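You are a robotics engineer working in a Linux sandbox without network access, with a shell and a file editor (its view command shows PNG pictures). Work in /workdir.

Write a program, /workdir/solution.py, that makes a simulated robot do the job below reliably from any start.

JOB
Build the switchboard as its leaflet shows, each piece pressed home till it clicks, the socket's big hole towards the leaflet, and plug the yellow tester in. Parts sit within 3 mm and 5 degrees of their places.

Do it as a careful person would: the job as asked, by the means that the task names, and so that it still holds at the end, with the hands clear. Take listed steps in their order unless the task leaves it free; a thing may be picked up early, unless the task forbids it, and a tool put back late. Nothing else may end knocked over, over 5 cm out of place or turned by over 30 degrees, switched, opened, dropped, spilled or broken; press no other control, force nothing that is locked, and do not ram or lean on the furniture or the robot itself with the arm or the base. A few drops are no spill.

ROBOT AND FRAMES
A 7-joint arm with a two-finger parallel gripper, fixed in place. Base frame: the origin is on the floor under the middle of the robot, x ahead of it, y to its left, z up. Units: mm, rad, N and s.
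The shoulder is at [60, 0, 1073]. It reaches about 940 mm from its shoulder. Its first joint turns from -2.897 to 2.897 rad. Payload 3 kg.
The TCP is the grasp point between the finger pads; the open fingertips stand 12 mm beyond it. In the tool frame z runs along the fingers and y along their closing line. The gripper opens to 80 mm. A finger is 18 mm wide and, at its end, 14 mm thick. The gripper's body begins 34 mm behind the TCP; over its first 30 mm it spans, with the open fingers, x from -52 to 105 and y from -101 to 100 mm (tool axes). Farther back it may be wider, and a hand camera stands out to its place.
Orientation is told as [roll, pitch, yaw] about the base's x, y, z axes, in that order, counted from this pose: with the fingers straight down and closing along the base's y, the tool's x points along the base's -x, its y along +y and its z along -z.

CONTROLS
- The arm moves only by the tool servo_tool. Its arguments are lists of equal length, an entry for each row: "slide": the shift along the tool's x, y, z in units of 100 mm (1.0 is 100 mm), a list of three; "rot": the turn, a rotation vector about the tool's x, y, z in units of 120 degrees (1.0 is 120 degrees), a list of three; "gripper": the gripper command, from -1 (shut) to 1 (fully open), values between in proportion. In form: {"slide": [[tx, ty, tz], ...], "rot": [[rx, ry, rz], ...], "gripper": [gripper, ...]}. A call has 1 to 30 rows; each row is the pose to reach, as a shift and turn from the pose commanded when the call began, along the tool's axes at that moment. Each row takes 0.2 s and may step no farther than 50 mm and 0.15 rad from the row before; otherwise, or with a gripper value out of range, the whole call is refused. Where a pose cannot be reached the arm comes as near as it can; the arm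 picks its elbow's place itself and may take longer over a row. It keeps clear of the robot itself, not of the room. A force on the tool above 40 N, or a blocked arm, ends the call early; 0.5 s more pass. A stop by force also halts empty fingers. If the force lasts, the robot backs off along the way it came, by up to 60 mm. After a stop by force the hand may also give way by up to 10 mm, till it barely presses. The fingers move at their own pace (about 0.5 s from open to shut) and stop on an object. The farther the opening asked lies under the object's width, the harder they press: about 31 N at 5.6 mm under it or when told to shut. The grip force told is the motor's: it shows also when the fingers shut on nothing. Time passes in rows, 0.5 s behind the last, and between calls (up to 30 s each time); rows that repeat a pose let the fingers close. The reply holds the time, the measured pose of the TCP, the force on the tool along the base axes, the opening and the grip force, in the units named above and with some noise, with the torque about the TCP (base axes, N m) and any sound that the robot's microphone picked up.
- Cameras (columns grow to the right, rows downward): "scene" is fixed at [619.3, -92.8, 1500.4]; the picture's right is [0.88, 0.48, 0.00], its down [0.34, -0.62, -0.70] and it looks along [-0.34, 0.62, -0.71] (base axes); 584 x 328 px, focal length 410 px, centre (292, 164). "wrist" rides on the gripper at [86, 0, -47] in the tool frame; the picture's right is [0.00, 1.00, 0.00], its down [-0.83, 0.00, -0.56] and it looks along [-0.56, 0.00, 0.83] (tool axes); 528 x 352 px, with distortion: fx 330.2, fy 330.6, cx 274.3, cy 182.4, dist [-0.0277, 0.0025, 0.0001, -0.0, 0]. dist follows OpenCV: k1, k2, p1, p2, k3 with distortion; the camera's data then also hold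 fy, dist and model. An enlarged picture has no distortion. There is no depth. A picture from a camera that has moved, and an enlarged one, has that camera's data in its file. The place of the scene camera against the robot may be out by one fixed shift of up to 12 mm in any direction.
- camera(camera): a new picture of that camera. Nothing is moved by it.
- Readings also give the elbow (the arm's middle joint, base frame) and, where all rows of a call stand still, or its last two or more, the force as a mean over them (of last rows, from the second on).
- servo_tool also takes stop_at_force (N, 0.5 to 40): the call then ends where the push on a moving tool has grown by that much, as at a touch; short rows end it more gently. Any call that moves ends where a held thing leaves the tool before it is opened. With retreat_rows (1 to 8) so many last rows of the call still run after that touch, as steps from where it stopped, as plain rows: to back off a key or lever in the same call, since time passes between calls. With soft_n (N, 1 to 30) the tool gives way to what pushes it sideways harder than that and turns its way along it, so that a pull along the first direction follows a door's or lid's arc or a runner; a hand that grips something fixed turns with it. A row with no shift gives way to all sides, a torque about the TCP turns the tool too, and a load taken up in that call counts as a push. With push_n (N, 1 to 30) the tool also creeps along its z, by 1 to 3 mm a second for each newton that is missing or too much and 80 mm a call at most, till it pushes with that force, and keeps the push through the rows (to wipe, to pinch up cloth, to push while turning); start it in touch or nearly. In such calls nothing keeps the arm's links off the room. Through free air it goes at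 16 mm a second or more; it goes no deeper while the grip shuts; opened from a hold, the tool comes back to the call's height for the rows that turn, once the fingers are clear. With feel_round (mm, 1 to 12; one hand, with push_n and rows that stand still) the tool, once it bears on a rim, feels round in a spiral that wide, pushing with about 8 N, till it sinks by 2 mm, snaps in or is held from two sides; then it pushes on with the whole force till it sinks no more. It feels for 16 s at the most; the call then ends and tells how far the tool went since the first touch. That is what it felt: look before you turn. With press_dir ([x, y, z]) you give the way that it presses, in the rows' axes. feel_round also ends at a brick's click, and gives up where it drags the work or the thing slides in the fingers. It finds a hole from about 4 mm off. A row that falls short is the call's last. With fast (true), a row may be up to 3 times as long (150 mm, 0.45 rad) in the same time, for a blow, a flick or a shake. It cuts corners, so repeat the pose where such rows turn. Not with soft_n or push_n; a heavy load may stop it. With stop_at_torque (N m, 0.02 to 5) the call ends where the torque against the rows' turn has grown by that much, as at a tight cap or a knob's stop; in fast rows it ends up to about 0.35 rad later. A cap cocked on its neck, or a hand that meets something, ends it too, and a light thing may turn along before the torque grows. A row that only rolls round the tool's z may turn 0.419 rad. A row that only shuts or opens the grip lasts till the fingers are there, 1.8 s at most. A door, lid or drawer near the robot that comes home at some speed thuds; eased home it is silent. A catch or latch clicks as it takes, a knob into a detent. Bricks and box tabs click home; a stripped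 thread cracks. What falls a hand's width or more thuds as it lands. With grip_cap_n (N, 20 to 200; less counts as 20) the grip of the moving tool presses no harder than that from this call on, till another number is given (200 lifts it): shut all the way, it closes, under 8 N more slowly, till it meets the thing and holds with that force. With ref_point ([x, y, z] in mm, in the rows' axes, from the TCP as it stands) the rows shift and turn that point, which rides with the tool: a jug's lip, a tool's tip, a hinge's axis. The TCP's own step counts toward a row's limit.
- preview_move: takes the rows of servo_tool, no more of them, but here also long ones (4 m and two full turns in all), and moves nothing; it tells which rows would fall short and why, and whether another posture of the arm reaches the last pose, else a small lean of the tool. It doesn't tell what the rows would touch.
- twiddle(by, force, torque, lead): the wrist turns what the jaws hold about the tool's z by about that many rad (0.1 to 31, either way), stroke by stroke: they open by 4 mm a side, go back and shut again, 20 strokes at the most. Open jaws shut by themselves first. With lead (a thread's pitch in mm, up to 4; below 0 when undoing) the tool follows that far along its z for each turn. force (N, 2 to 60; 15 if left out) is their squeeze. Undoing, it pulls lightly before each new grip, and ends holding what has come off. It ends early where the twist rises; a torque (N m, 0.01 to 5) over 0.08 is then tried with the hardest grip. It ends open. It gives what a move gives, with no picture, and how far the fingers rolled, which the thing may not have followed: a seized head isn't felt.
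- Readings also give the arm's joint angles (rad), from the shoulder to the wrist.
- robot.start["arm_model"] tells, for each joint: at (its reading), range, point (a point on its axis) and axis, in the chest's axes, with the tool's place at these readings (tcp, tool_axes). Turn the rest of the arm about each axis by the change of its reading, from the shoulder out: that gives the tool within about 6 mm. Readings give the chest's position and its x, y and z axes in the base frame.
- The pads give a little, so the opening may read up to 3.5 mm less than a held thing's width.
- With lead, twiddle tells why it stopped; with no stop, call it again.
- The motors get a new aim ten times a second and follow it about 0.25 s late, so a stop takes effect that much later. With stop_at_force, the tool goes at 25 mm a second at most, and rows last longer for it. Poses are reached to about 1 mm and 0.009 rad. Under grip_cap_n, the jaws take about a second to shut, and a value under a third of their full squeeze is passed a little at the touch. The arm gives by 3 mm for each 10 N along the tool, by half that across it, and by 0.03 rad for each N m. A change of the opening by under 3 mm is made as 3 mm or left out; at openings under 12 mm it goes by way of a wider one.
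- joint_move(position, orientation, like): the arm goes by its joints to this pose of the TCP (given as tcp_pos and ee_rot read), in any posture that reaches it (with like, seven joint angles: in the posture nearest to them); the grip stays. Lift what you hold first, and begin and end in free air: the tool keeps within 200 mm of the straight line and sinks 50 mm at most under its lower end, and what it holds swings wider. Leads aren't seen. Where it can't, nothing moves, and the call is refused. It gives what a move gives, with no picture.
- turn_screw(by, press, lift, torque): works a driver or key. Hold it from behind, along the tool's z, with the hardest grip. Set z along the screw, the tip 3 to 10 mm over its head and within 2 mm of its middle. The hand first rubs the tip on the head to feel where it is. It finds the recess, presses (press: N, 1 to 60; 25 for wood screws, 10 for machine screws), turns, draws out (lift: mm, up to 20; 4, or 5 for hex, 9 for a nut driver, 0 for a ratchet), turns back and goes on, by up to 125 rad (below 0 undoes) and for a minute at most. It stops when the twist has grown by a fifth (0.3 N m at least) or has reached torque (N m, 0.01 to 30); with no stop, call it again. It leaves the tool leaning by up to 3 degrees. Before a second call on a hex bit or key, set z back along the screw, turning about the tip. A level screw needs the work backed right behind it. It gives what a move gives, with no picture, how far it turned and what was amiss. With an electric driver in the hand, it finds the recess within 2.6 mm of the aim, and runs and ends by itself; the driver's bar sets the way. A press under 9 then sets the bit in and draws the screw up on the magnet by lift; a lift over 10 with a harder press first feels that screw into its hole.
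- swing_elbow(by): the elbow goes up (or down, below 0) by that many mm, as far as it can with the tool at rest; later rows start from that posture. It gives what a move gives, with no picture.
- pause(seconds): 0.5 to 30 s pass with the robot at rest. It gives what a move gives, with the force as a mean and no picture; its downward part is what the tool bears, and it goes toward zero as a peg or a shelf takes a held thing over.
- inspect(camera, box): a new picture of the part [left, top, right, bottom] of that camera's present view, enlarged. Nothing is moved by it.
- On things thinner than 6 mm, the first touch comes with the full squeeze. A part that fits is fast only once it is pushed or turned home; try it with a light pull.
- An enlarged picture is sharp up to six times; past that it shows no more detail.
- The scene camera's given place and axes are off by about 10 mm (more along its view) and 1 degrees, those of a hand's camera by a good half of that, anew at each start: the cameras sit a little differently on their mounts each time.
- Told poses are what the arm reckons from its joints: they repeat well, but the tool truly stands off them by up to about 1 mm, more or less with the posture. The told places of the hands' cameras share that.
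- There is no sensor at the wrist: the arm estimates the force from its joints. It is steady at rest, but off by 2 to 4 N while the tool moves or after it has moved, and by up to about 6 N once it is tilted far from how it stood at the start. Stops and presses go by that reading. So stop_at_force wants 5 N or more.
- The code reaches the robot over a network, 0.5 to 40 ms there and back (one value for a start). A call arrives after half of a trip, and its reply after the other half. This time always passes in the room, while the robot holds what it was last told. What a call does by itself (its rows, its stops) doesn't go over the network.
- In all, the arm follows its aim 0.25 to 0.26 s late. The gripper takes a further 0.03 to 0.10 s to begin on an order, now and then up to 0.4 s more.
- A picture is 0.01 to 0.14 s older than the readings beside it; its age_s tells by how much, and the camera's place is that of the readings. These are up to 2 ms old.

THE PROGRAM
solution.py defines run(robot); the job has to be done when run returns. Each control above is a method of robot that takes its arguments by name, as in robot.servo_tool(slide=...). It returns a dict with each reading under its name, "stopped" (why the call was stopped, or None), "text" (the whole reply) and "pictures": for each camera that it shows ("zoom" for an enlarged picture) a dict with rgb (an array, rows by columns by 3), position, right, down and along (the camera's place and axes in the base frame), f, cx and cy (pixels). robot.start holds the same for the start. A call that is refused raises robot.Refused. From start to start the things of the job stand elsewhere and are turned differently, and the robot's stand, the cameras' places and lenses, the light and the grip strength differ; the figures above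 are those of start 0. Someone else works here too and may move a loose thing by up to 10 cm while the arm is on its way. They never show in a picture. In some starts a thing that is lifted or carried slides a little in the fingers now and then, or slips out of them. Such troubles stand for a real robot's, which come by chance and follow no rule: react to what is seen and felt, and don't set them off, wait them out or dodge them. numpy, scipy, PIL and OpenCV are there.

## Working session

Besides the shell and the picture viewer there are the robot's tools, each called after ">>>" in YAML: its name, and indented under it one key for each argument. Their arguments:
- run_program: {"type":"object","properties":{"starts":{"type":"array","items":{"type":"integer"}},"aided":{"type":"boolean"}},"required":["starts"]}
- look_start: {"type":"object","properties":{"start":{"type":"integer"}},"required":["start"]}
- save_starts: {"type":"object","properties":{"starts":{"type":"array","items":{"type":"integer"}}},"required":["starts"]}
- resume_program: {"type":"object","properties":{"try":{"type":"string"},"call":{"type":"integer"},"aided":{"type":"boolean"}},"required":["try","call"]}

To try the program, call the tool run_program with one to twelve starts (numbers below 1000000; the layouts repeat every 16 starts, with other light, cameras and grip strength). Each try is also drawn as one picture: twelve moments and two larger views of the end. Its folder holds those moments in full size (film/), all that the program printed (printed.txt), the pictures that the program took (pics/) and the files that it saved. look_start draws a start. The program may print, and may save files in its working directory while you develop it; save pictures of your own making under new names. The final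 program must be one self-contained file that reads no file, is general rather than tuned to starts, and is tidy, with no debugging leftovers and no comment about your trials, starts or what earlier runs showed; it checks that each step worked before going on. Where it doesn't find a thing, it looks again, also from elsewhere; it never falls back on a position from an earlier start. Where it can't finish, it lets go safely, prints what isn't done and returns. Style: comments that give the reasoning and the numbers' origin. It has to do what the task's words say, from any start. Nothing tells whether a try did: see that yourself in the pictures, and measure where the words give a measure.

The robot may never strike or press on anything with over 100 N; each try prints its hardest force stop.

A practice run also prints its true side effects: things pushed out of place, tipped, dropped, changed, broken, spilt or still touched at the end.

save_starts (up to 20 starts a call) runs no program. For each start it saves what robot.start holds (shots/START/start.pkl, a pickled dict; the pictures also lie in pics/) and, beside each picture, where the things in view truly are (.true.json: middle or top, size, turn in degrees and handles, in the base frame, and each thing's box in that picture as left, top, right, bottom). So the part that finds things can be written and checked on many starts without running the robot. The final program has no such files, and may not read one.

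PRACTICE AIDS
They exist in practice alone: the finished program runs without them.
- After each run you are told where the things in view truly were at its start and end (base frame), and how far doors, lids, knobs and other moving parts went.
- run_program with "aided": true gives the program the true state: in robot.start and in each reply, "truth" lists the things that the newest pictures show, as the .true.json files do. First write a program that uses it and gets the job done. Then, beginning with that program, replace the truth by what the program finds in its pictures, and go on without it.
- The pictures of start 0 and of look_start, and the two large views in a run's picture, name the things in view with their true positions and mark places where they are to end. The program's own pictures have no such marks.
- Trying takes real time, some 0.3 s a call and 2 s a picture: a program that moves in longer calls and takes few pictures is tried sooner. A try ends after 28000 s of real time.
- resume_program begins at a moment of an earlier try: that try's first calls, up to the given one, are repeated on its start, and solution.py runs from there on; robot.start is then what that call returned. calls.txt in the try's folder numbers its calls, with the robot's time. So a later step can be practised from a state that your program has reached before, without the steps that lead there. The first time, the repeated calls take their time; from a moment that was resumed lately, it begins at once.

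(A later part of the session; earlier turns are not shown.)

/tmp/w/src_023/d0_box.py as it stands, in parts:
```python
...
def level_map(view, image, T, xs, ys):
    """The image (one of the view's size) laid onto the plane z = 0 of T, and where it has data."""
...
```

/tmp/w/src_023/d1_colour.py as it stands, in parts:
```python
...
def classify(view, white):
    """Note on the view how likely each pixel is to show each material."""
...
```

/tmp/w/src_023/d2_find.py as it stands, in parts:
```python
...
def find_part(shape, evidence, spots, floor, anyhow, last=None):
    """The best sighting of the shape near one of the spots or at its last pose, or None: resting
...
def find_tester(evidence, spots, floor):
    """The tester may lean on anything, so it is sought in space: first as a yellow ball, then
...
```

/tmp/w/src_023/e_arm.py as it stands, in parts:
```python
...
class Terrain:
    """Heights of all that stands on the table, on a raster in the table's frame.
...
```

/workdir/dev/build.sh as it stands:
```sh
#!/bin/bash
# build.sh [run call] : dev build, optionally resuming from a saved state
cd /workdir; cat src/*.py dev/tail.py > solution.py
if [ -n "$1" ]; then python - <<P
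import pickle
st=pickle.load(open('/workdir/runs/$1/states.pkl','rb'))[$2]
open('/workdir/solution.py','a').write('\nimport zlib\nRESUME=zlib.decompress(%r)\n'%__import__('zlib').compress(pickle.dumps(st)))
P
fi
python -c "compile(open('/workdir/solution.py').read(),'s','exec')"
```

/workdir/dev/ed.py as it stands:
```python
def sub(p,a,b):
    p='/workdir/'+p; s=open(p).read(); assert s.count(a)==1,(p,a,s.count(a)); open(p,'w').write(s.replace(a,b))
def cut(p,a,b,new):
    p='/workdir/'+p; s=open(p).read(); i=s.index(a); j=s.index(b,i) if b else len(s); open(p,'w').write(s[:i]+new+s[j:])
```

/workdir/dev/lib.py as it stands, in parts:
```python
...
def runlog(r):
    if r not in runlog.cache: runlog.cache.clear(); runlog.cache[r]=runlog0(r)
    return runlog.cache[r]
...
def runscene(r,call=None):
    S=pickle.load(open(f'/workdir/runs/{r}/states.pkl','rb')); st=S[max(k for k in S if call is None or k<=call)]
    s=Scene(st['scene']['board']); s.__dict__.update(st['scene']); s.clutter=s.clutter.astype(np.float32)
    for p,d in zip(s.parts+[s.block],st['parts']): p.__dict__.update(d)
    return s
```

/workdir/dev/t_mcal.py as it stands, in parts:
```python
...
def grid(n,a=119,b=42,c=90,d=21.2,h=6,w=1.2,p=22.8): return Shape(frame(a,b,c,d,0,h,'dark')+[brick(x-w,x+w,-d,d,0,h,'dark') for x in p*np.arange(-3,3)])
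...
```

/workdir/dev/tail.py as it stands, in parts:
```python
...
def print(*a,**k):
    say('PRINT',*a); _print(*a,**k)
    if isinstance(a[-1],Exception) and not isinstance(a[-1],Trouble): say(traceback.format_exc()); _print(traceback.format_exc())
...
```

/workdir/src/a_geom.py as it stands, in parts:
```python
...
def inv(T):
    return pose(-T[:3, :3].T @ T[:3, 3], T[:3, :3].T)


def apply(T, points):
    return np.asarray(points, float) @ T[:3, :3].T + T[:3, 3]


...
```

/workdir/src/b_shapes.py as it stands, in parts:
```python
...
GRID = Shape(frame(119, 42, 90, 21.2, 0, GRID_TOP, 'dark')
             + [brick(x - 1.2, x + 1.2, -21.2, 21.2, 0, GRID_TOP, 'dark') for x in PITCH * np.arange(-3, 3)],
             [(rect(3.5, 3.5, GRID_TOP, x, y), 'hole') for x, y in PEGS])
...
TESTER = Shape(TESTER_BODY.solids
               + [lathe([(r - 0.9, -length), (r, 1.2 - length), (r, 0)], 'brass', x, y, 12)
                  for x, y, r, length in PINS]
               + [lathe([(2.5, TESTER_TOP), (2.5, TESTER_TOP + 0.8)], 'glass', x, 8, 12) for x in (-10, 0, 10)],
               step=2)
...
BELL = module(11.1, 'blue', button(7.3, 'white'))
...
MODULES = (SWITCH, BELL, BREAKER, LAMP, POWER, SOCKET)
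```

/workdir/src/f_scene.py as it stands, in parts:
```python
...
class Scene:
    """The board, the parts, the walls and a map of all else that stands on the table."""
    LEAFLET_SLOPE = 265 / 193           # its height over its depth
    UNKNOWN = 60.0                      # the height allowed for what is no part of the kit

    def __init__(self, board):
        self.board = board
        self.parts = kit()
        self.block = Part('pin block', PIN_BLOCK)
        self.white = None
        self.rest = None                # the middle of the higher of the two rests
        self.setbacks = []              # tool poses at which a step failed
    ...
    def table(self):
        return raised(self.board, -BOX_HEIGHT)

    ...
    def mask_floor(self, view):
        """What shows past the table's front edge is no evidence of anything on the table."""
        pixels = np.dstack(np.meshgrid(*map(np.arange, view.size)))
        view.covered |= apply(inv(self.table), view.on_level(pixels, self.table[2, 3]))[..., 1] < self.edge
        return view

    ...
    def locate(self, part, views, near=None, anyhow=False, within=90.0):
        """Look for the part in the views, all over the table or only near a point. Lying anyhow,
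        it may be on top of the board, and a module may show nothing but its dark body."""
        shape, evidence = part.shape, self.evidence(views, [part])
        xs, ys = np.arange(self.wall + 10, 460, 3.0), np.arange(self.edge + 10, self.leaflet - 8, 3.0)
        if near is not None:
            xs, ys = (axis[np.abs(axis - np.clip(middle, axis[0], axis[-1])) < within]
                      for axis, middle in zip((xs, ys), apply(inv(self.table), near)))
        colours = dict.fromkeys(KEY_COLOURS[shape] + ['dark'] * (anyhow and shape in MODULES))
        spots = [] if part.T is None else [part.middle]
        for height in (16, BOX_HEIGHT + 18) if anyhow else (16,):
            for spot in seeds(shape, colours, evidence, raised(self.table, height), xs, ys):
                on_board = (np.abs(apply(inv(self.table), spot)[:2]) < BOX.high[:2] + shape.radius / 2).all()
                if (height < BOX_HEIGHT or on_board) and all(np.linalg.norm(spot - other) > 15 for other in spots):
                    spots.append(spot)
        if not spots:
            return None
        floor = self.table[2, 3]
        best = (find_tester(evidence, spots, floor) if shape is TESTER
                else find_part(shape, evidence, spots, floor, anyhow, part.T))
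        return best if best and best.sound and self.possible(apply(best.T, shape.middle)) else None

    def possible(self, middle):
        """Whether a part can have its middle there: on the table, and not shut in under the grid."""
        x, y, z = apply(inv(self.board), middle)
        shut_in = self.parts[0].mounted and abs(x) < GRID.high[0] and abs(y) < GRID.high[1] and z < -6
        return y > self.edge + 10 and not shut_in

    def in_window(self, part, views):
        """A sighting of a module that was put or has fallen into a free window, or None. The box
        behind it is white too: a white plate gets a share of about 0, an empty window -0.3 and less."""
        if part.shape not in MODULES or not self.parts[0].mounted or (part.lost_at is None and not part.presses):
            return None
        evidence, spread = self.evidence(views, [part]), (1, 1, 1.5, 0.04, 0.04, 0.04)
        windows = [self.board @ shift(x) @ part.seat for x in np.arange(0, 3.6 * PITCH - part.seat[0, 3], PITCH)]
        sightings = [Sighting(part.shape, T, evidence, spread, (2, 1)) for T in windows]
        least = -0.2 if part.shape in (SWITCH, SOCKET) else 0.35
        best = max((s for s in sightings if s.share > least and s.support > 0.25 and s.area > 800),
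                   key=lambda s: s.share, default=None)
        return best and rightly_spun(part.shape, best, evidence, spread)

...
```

```bash
cd /workdir && dev/e <<'EOF'
from ed import *
cut('src/f_scene.py',"        if not spots:\n            return None\n        floor","    def in_window",'''        floor = self.table[2, 3]
        for _, group in itertools.groupby(sorted(spots, key=self.past_tape), self.past_tape):
            best = (find_tester(evidence, list(group), floor) if shape is TESTER
                    else find_part(shape, evidence, list(group), floor, anyhow, part.T))
            if best and best.sound and self.possible(shape, best):
                return best
        return None

    def past_tape(self, point):
        """Another job's things lie past the tape, some in a module's colour; it is searched last."""
        return apply(inv(self.table), point)[0] > self.TAPE

    def possible(self, shape, sighting):
        """Whether the part can be there: on the table, and not shut in under the grid. Among the
        other job's things, whose edges give a support of up to 0.32, colour is not enough."""
        middle = apply(sighting.T, shape.middle)
        x, y, z = apply(inv(self.board), middle)
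        shut_in = self.parts[0].mounted and abs(x) < GRID.high[0] and abs(y) < GRID.high[1] and z < -6
        foreign = shape in MODULES and self.past_tape(middle) and sighting.support < 0.38
        return y > self.edge + 10 and not shut_in and not foreign

''')
sub('src/f_scene.py',"""    UNKNOWN = 60.0                      # the""","""    TAPE = 360.0                        # where this job's part of the table ends, along x
    UNKNOWN = 60.0                      # the""")
EOF
dev/e <<'EOF'
from lib import *
V=runlog('027_start67'); S=runscene('027_start67',158)
bell=S.parts[3]
vs=[S.mask_floor(classify(v,S.white)) for v in V[15:21]]
cl=[S.mask_floor(classify(v,S.white)) for v in V[27:30]]
T0=bell.T; m=bell.middle
bell.T=None
for anyhow in (False,True):
    s=S.locate(bell,vs,anyhow=anyhow); print('survey',anyhow,s and (apply(inv(S.table)@s.T,BELL.middle).round(),round(s.support,2),round(s.share,2)))
s=S.locate(bell,vs+cl,m,True); print('close',s and (apply(inv(S.table)@s.T,BELL.middle).round(),round(s.support,2),round(s.share,2)))
ims=[]
for run in ('027_start67','027_start64','027_start62'):
    V=runlog(run); S=runscene(run,60)
    tot=0;n=0
    for v in V[4:9]:
        f,ok=level_map(v,np.float32(v.rgb),S.table,Terrain.XS,Terrain.YS); tot=tot+f*ok[...,None]; n=n+ok[...,None]
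    im=np.ascontiguousarray((tot/np.maximum(n,1))[::-1].astype(np.uint8))
    for x in (300,360,400): j=int(np.argmin(abs(Terrain.XS-x))); im[:12,j]=(255,0,255)
    ims.append(im)
cv2.imwrite('/tmp/a.png',np.hstack(ims)[...,::-1]); print(Terrain.XS[[0,-1]],Terrain.CELL)
EOF
```

```text
survey False None
survey True (array([-55.,  59.,  21.]), np.float64(0.41), np.float64(0.65))
close None
[-520.  719.] 1.5
```

View /tmp/a.png

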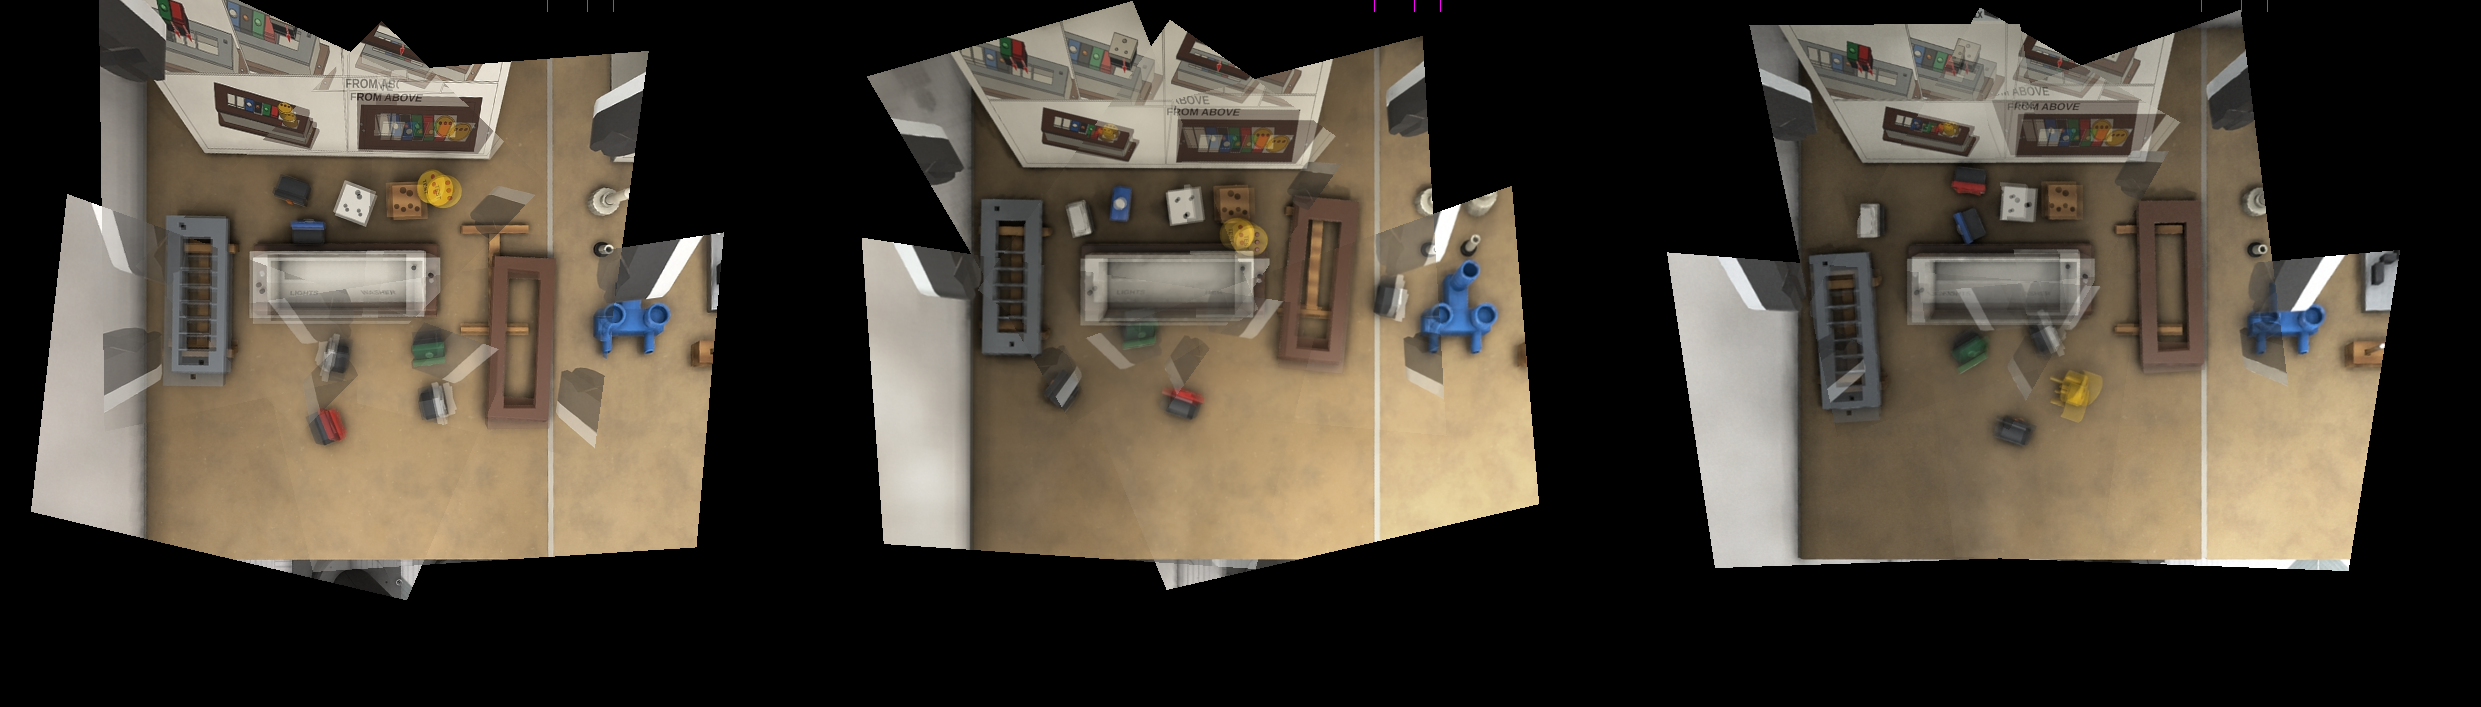

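```bash
cd /workdir && dev/e <<'EOF'
from ed import *
sub('src/f_scene.py',"    TAPE = 360.0                        # where this job's part of the table ends, along x\n","    NEXT_JOB = 360.0                    # along x; another job's things begin some 6 cm past the tape\n")
sub('src/f_scene.py','''"""Another job's things lie past the tape, some in a module's colour; it is searched last."""''','''"""Some of the next job's things have a module's colour, so their place is searched last."""''')
sub('src/f_scene.py',"self.TAPE","self.NEXT_JOB")
EOF
sed -i 's/past_tape/in_next_job/g' src/f_scene.py && sed -i "s/        other job's things, whose/        next job's things, whose/" src/f_scene.py && cd dev && timeout 500 python t_scene.py 2>&1 | tail -12 | cut -c1-220; cd .. && dev/build.sh
```

```text
4: wall -299.5 leaf 168.0 -0.02 edge -398.0  28
5: wall -299.5 leaf 164.0 -0.02 edge -404.0  30
6: wall -299.5 leaf 171.0 -0.02 edge -398.0  32
7: wall -301.0 leaf 177.0 -0.00 edge -396.5  29
24: wall -299.5 leaf 177.0 -0.00 edge -395.0 tester 1mm 23d;  38
25: wall -298.0 leaf 174.0 0.02 edge -396.5  30
26: wall -299.5 leaf 186.0 -0.02 edge -395.0 grid 4mm 1d;  24
27: wall -299.5 leaf 186.0 -0.00 edge -410.0 cover 5mm 5d;  32
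28: wall -299.5 leaf 176.0 -0.02 edge -396.5  26
29: wall -299.5 leaf 180.0 -0.02 edge -396.5  30
30: wall -299.5 leaf 177.0 -0.00 edge -393.5  26
31: wall -298.0 leaf 175.0 -0.00 edge -398.0  22
```

>>> run_program:
  starts: [68,69,70,71,72,73]

```text
start 68: the program ran to its end; ended at 940 s after 651 calls; force stops 0; side effects: none; picture: runs/028_start68/film.png
truly, at the start (base frame, mm): module grid middle [689.0, 400.0, 737.0], turned -1.0 degrees; light switch middle [573.0, 247.0, 731.0], turned -162.0 degrees; light switch middle [787.0, 285.0, 731.0], turned -137.0 degrees; bell button middle [590.0, 95.0, 731.0], turned 111.0 degrees; circuit breaker middle [489.0, 330.0, 731.0], turned 48.0 degrees; pilot lamp module middle [477.0, 191.0, 731.0], turned 57.0 degrees; power switch middle [458.0, 71.0, 731.0], turned -165.0 degrees; three-pin module middle [760.0, 193.0, 735.0], turned -127.0 degrees; cover plate middle [701.0, -55.0, 732.0], turned 18.0 degrees; socket tester middle [765.0, 112.0, 747.0], turned -117.0 degrees
truly, at the end (base frame, mm): module grid middle [670.0, 195.0, 773.0], turned -90.0 degrees; light switch middle [671.0, 252.0, 772.0], turned -90.0 degrees; light switch middle [670.0, 275.0, 772.0], turned -90.0 degrees; bell button middle [671.0, 229.0, 771.0], turned -90.0 degrees; circuit breaker middle [670.0, 206.0, 771.0], turned 90.0 degrees; pilot lamp module middle [670.0, 183.0, 771.0], turned 90.0 degrees; power switch middle [671.0, 161.0, 772.0], turned -90.0 degrees; three-pin module middle [670.0, 126.0, 770.0], turned -90.0 degrees; cover plate middle [670.0, 195.0, 777.0], turned 90.0 degrees; socket tester middle [670.0, 126.0, 789.0], turned -90.0 degrees; pin block middle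 [765.0, 112.0, 731.0], turned -117.0 degrees; switchboard leaflet middle [934.0, 256.0, 853.0], turned -91.0 degrees; plate rest middle [689.0, 400.0, 727.0], turned -91.0 degrees; plate rest middle [701.0, -55.0, 723.0], turned -72.0 degrees
The switchboard is built.

start 69: the program ran to its end; ended at 1014 s after 702 calls; force stops 0; side effects: none; picture: runs/028_start69/film.png
truly, at the start (base frame, mm): module grid middle [253.0, 676.0, 737.0], turned 54.0 degrees; light switch middle [341.0, 469.0, 731.0], turned -108.0 degrees; light switch middle [296.0, 541.0, 731.0], turned 42.0 degrees; bell button middle [492.0, 730.0, 731.0], turned 141.0 degrees; circuit breaker middle [462.0, 365.0, 731.0], turned -155.0 degrees; pilot lamp module middle [393.0, 540.0, 731.0], turned 56.0 degrees; power switch middle [417.0, 430.0, 731.0], turned 55.0 degrees; three-pin module middle [556.0, 667.0, 735.0], turned -127.0 degrees; cover plate middle [633.0, 456.0, 732.0], turned 45.0 degrees; socket tester middle [588.0, 607.0, 745.0], turned 136.0 degrees; plate rest middle [253.0, 676.0, 727.0], turned -36.0 degrees
truly, at the end (base frame, mm): module grid middle [477.0, 612.0, 773.0], turned -45.0 degrees; light switch middle [437.0, 652.0, 773.0], turned -45.0 degrees; light switch middle [421.0, 668.0, 772.0], turned 135.0 degrees; bell button middle [453.0, 636.0, 771.0], turned -45.0 degrees; circuit breaker middle [469.0, 620.0, 771.0], turned -45.0 degrees; pilot lamp module middle [486.0, 604.0, 771.0], turned 135.0 degrees; power switch middle [502.0, 588.0, 772.0], turned -45.0 degrees; three-pin module middle [526.0, 563.0, 770.0], turned -45.0 degrees; cover plate middle [477.0, 612.0, 777.0], turned -45.0 degrees; socket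 tester middle [526.0, 563.0, 789.0], turned -45.0 degrees; pin block middle [625.0, 625.0, 731.0], turned -44.0 degrees; plate rest middle [253.0, 676.0, 727.0], turned -36.0 degrees; switchboard leaflet middle [649.0, 804.0, 853.0], turned -46.0 degrees; plate rest middle [633.0, 456.0, 723.0], turned -45.0 degrees
The switchboard is built.

start 70: the program ran to its end; ended at 938 s after 645 calls; force stops 0; side effects: none; picture: runs/028_start70/film.png
truly, at the start (base frame, mm): module grid middle [737.0, 363.0, 737.0], turned 9.0 degrees; light switch middle [612.0, 42.0, 731.0], turned -43.0 degrees; light switch middle [840.0, 251.0, 737.0], turned -75.0 degrees; bell button middle [843.0, 207.0, 737.0], turned -87.0 degrees; circuit breaker middle [485.0, 227.0, 731.0], turned -97.0 degrees; pilot lamp module middle [606.0, 153.0, 731.0], turned -24.0 degrees; power switch middle [490.0, 120.0, 731.0], turned 135.0 degrees; three-pin module middle [555.0, 245.0, 735.0], turned 0.0 degrees; cover plate middle [659.0, -91.0, 731.0], turned -18.0 degrees; socket tester middle [801.0, 137.0, 747.0], turned -82.0 degrees; plate rest middle [709.0, -109.0, 723.0], turned -102.0 degrees
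truly, at the end (base frame, mm): module grid middle [720.0, 145.0, 773.0], turned -90.0 degrees; light switch middle [720.0, 225.0, 772.0], turned -90.0 degrees; light switch middle [720.0, 202.0, 772.0], turned -90.0 degrees; bell button middle [720.0, 179.0, 771.0], turned 90.0 degrees; circuit breaker middle [720.0, 156.0, 771.0], turned -90.0 degrees; pilot lamp module middle [720.0, 133.0, 771.0], turned -90.0 degrees; power switch middle [721.0, 111.0, 772.0], turned -90.0 degrees; three-pin module middle [720.0, 76.0, 770.0], turned -91.0 degrees; cover plate middle [720.0, 145.0, 777.0], turned 90.0 degrees; socket tester middle [720.0, 76.0, 789.0], turned -91.0 degrees; pin block middle [801.0, 137.0, 731.0], turned -82.0 degrees; switchboard leaflet middle [984.0, 84.0, 853.0], turned -91.0 degrees; plate rest middle [737.0, 363.0, 727.0], turned -81.0 degrees; plate rest middle [709.0, -109.0, 723.0], turned -102.0 degrees
The switchboard is built.

start 71: the program ran to its end; ended at 1192 s after 784 calls; force stops 1, the hardest at 40 N; side effects: none; picture: runs/028_start71/film.png
truly, at the start (base frame, mm): module grid middle [694.0, 500.0, 737.0], turned 1.0 degrees; light switch middle [746.0, 365.0, 731.0], turned 0.0 degrees; light switch middle [801.0, 347.0, 731.0], turned 116.0 degrees; bell button middle [524.0, 319.0, 731.0], turned -126.0 degrees; circuit breaker middle [563.0, 385.0, 731.0], turned -99.0 degrees; pilot lamp module middle [582.0, 247.0, 731.0], turned 10.0 degrees; power switch middle [468.0, 249.0, 731.0], turned 81.0 degrees; three-pin module middle [798.0, 270.0, 735.0], turned -91.0 degrees; cover plate middle [629.0, 38.0, 732.0], turned 175.0 degrees; socket tester middle [565.0, 141.0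, 741.0], turned 49.0 degrees
truly, at the end (base frame, mm): module grid middle [670.0, 295.0, 773.0], turned -90.0 degrees; light switch middle [670.0, 352.0, 773.0], turned 90.0 degrees; light switch middle [670.0, 375.0, 772.0], turned -90.0 degrees; bell button middle [670.0, 329.0, 771.0], turned -90.0 degrees; circuit breaker middle [670.0, 306.0, 771.0], turned -90.0 degrees; pilot lamp module middle [670.0, 284.0, 771.0], turned 90.0 degrees; power switch middle [670.0, 261.0, 772.0], turned 90.0 degrees; three-pin module middle [670.0, 227.0, 770.0], turned -90.0 degrees; cover plate middle [670.0, 295.0, 777.0], turned -90.0 degrees; socket tester middle [670.0, 227.0, 789.0], turned -90.0 degrees; pin block middle [785.0, 205.0, 731.0], turned -90.0 degrees; switchboard leaflet middle [941.0, 290.0, 853.0], turned -90.0 degrees; plate rest middle [694.0, 500.0, 727.0], turned -89.0 degrees; plate rest middle [681.0, 37.0, 723.0], turned -93.0 degrees
Looking again: the cover is caught, or has slipped
The switchboard is built.

start 72: the program ran to its end; ended at 990 s after 682 calls; force stops 0; side effects: none; picture: runs/028_start72/film.png
truly, at the start (base frame, mm): module grid middle [752.0, 526.0, 737.0], turned -5.0 degrees; light switch middle [640.0, 337.0, 731.0], turned 25.0 degrees; light switch middle [750.0, 81.0, 731.0], turned 106.0 degrees; bell button middle [814.0, 400.0, 737.0], turned -63.0 degrees; circuit breaker middle [632.0, 429.0, 731.0], turned -89.0 degrees; pilot lamp module middle [515.0, 301.0, 731.0], turned -176.0 degrees; power switch middle [636.0, 256.0, 731.0], turned 126.0 degrees; three-pin module middle [532.0, 235.0, 735.0], turned 80.0 degrees; cover plate middle [500.0, 71.0, 730.0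], turned -149.0 degrees; socket tester middle [796.0, 156.0, 741.0], turned 4.0 degrees; plunger middle [605.0, -240.0, 739.0], turned -90.0 degrees; plunger middle [605.0, -280.0, 739.0], turned -90.0 degrees; valve body middle [661.0, -120.0, 740.0], turned -90.0 degrees; red terminal cap middle [605.0, -325.0, 738.0], turned -90.0 degrees; small parts board middle [605.0, -325.0, 727.0], turned -90.0 degrees; plate rest middle [615.0, 95.0, 723.0], turned -81.0 degrees
truly, at the end (base frame, mm): module grid middle [720.0, 295.0, 773.0], turned -90.0 degrees; light switch middle [720.0, 374.0, 772.0], turned -90.0 degrees; light switch middle [721.0, 352.0, 772.0], turned -90.0 degrees; bell button middle [721.0, 329.0, 771.0], turned -90.0 degrees; circuit breaker middle [720.0, 306.0, 771.0], turned 90.0 degrees; pilot lamp module middle [721.0, 283.0, 771.0], turned -90.0 degrees; power switch middle [721.0, 261.0, 772.0], turned -90.0 degrees; three-pin module middle [720.0, 226.0, 770.0], turned -90.0 degrees; cover plate middle [720.0, 295.0, 777.0], turned 90.0 degrees; socket tester middle [720.0, 226.0, 789.0], turned -90.0 degrees; pin block middle [835.0, 205.0, 731.0], turned -90.0 degrees; switchboard leaflet middle [991.0, 290.0, 853.0], turned -90.0 degrees; plate rest middle [615.0, 95.0, 723.0], turned -81.0 degrees; plate rest middle [752.0, 526.0, 727.0], turned -95.0 degrees; plunger guide middle [835.0, -85.0, 746.0], turned -90.0 degrees
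The switchboard is built.

start 73: the program ran to its end; ended at 981 s after 698 calls; force stops 0; side effects: none; picture: runs/028_start73/film.png
truly, at the start (base frame, mm): module grid middle [683.0, 318.0, 737.0], turned -2.0 degrees; light switch middle [785.0, 223.0, 737.0], turned 4.0 degrees; light switch middle [639.0, 213.0, 731.0], turned 75.0 degrees; bell button middle [844.0, 183.0, 731.0], turned 26.0 degrees; circuit breaker middle [465.0, 29.0, 731.0], turned 140.0 degrees; pilot lamp module middle [604.0, 94.0, 731.0], turned -100.0 degrees; power switch middle [546.0, 212.0, 731.0], turned 92.0 degrees; three-pin module middle [812.0, 93.0, 735.0], turned -34.0 degrees; cover plate middle [611.0, -104.0, 730.0], turned -14.0 degrees; socket tester middle [808.0, -151.0, 748.0], turned -83.0 degrees
truly, at the end (base frame, mm): module grid middle [720.0, 95.0, 773.0], turned -90.0 degrees; light switch middle [720.0, 152.0, 772.0], turned -90.0 degrees; light switch middle [720.0, 175.0, 772.0], turned -90.0 degrees; bell button middle [720.0, 129.0, 771.0], turned -90.0 degrees; circuit breaker middle [720.0, 106.0, 771.0], turned 90.0 degrees; pilot lamp module middle [720.0, 83.0, 771.0], turned -90.0 degrees; power switch middle [720.0, 61.0, 772.0], turned 90.0 degrees; three-pin module middle [720.0, 26.0, 770.0], turned -90.0 degrees; cover plate middle [720.0, 95.0, 777.0], turned -90.0 degrees; socket tester middle [720.0, 26.0, 789.0], turned -90.0 degrees; pin block middle [835.0, 5.0, 731.0], turned -90.0 degrees; switchboard leaflet middle [989.0, 72.0, 853.0], turned -89.0 degrees; plate rest middle [720.0, -125.0, 723.0], turned -90.0 degrees; plate rest middle [683.0, 318.0, 727.0], turned -92.0 degrees
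Looking again: the tester is not properly in the fingers
The switchboard is built.
```

```bash
cd /workdir; ls; ls runs | tail -30; wc -l src/*.py; grep -n -E "PRINT|STOPPED|HEARD|SHOVE" runs/028_start71/verbose.txt | cut -c1-220 | tail -60
```

```text
dev
pics
runs
shots
solution.py
src
src_bak1
start0
021_start41
021_start42
021_start43
022_start32
022_start33
022_start43
022_start44
022_start45
022_start47
023_start56
023_start57
023_start58
023_start59
023_start60
023_start61
024_start57
025_start57
026_start57
027_start62
027_start63
027_start64
027_start65
027_start66
027_start67
028_start68
028_start69
028_start70
028_start71
028_start72
028_start73
   186 src/a_geom.py
    59 src/b_shapes.py
   216 src/c_fit.py
   105 src/d0_box.py
   106 src/d1_colour.py
   222 src/d2_find.py
   188 src/e_arm.py
   217 src/f_scene.py
   111 src/g_hand.py
   115 src/h_pilot.py
   333 src/i_grips.py
   158 src/j_look.py
   292 src/k_handle.py
   146 src/l_job.py
  2454 total
7:60 p14 SHOVE socket [ 25. 129.  15.] tilt 0 behind [-0. 20. -0.]
16:107 p19  STOPPED stopped in row 8: it sank and bears again, or is held from two sides; the commanded pose is now the measured one
18:109 p19  HEARD  snap
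44:197 p25  HEARD  snap
67:275 p31  STOPPED stopped in row 8: it sank and bears again, or is held from two sides; the commanded pose is now the measured one
69:277 p31  HEARD  snap
86:340 p35  HEARD  snap
108:426 p43  HEARD  snap
123:476 p47  STOPPED stopped in row 8: it sank and bears again, or is held from two sides; the commanded pose is now the measured one
127:488 p47  HEARD  snap
142:534 p51  STOPPED stopped in row 6: the force on the tool passed its limit at 40 N (the readings are from after the stop); the commanded pose is now the measured one
146:544 p51  HEARD  snap
165:603 p55  HEARD  snap
170:617 p56  STOPPED stopped in row 6: the held thing left the tool; the commanded pose is now the measured one
173:617 p56 PRINT Looking again: the cover is caught, or has slipped
184:694 p67  HEARD  snap
202:766 p74  HEARD  snap
208:784 p75 PRINT The switchboard is built.
```

```bash
cd /workdir; sed -n 128,203p runs/028_start71/verbose.txt | cut -c1-260
```

```text
489 p47  press [] [ 0.4  0.3 -2.6] z 26.5 clicks 6
490 p47 --- state
490 p47 PICK power switch [  46. -202.   11.] tilt 85 y w45 l-14 d19 o59
494 p48  confirm 1.0mm 1.2d sup 0.84 share 0.91 
501 p48  w 44.4
501 p48 LAY [  41. -184.    2.]
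505 p49  inhand [ 0.2 -0.   0.1] [-0.2 -0.  -0.6] sup 0.70
511 p49 --- state
511 p49 PICK power switch [  41. -184.   17.] tilt 0 y w45 l0 d10 o59
515 p50  confirm 1.1mm 0.0d sup 0.79 share 0.92 
522 p50  w 44.0
522 p50 MOUNT
529 p51  inhand [-0.1 -0.  -0.3] [-0.   0.1 -0.1] sup 0.81 [-0.4 -0.4 -0.2] 0.84
533 p51  feel short [0.6 0.2 7.9] STOP
534 p51  STOPPED stopped in row 6: the force on the tool passed its limit at 40 N (the readings are from after the stop); the commanded pose is now the measured one
535 p51  press ['soft_n'] [ 0.2 -0.1 -4. ] z 18.0 clicks 6
537 p51 PRESS power switch
543 p51  feel short [-0.4  0.3  4.2] STOP
544 p51  HEARD  snap
545 p51  press [] [ 0.9  0.2 -3.1] z 26.6 clicks 7
546 p51 --- state
546 p51 PICK socket [ 24. 149.  15.] tilt 0 x w45 l30 d16 o59
550 p52  confirm 0.6mm 0.7d sup 0.92 share 0.80 
557 p52  w 44.0
557 p52 LAY [  45. -155.    0.]
563 p53  inhand [ 0.1 -0.  -0. ] [0.2 0.6 0.3] sup 0.94
567 p53  feel short [ 0.8 -0.1  2.1] STOP
569 p53 --- state
569 p53 PICK socket [  45. -154.   16.] tilt 0 y w45 l0 d13 o59
574 p54  confirm 0.3mm 0.2d sup 0.97 share 0.82 
581 p54  w 44.8
581 p54 MOUNT
588 p55  inhand [ 0.  -0.   0.1] [-0.   0.1 -0.2] sup 0.89 [-0.2 -0.1  0.1] 0.77
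592 p55  feel short [ 0.2 -0.  20.7] STOP
594 p55  press ['feel_round'] [ -0.4  -0.5 -16.2] z 18.0 clicks 7
596 p55  press ['soft_n'] [ 0.1  0.  -0.1] z 17.9 clicks 7
598 p55 PRESS socket
603 p55  HEARD  snap
604 p55  press [] [ 0.6 -0.3 -1.4] z 26.9 clicks 8
605 p55 --- state
605 p55 PICK cover [257. -42.  12.] tilt 0 y w22 l0 d5.5 o28
610 p56  confirm 0.6mm 0.7d sup 0.77 share 0.82 
617 p56  STOPPED stopped in row 6: the held thing left the tool; the commanded pose is now the measured one
617 p56  feel short [ 0.3  0.2 -7. ] STOP
617 p56  w 12.8
617 p56 PRINT Looking again: the cover is caught, or has slipped
617 p56 BACKOUT
654 p65  examine tester [ 155. -105.   21.] tilt 90 0.6mm 0.8d
654 p65 MAP missing []
654 p65 --- state
654 p65 PICK cover [257. -40.  12.] tilt 1 y w22 l-7 d5.5 o28
661 p66  confirm 0.6mm 0.3d sup 0.79 share 0.84 
668 p66  w 21.6
668 p66 MOUNT
681 p67  inhand [-0.4  0.   0.1] [-1.3 -0.3  0.3] sup 0.82 [-0.3  0.6  0.1] 0.59
687 p67 PRESS cover
694 p67  HEARD  snap
695 p67  press [] [-0.1  0.1 -1.1] z 25.2 clicks 9
696 p67 --- state
696 p67 PICK tester [ 155. -105.   21.] tilt 90 z w49 l0 d6.5 o63
706 p68  confirm 0.7mm 0.3d sup 0.88 share 0.91 
713 p68  w 47.6
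713 p68 LAY [ 162. -122.   21.]
719 p69  inhand [-0.  -0.   0.2] [-0.1  0.  -0.2] sup 0.82
723 p69  feel short [ 0.1 -0.1  2.8] STOP
725 p69 --- state
739 p72  examine tester [ 157. -131.   21.] tilt 90 10.0mm 24.4d
739 p72 --- state
739 p72 PICK tester [ 157. -131.   21.] tilt 90 y w43 l50 d14 o57
744 p73  confirm 0.4mm 1.1d sup 0.83 share 0.90 
751 p73  w 42.0
751 p73 MOUNT
761 p74  inhand [-0.3 -0.  -0.2] [0.  0.2 0.4] sup 0.86 [-0.  -0.1 -0.2] 0.62
765 p74  feel short [ 0.2 -0.7  7.5] STOP
766 p74  HEARD  snap
767 p74  press ['soft_n'] [ 0.1  0.  -6.4] z 32.2 clicks 10
```

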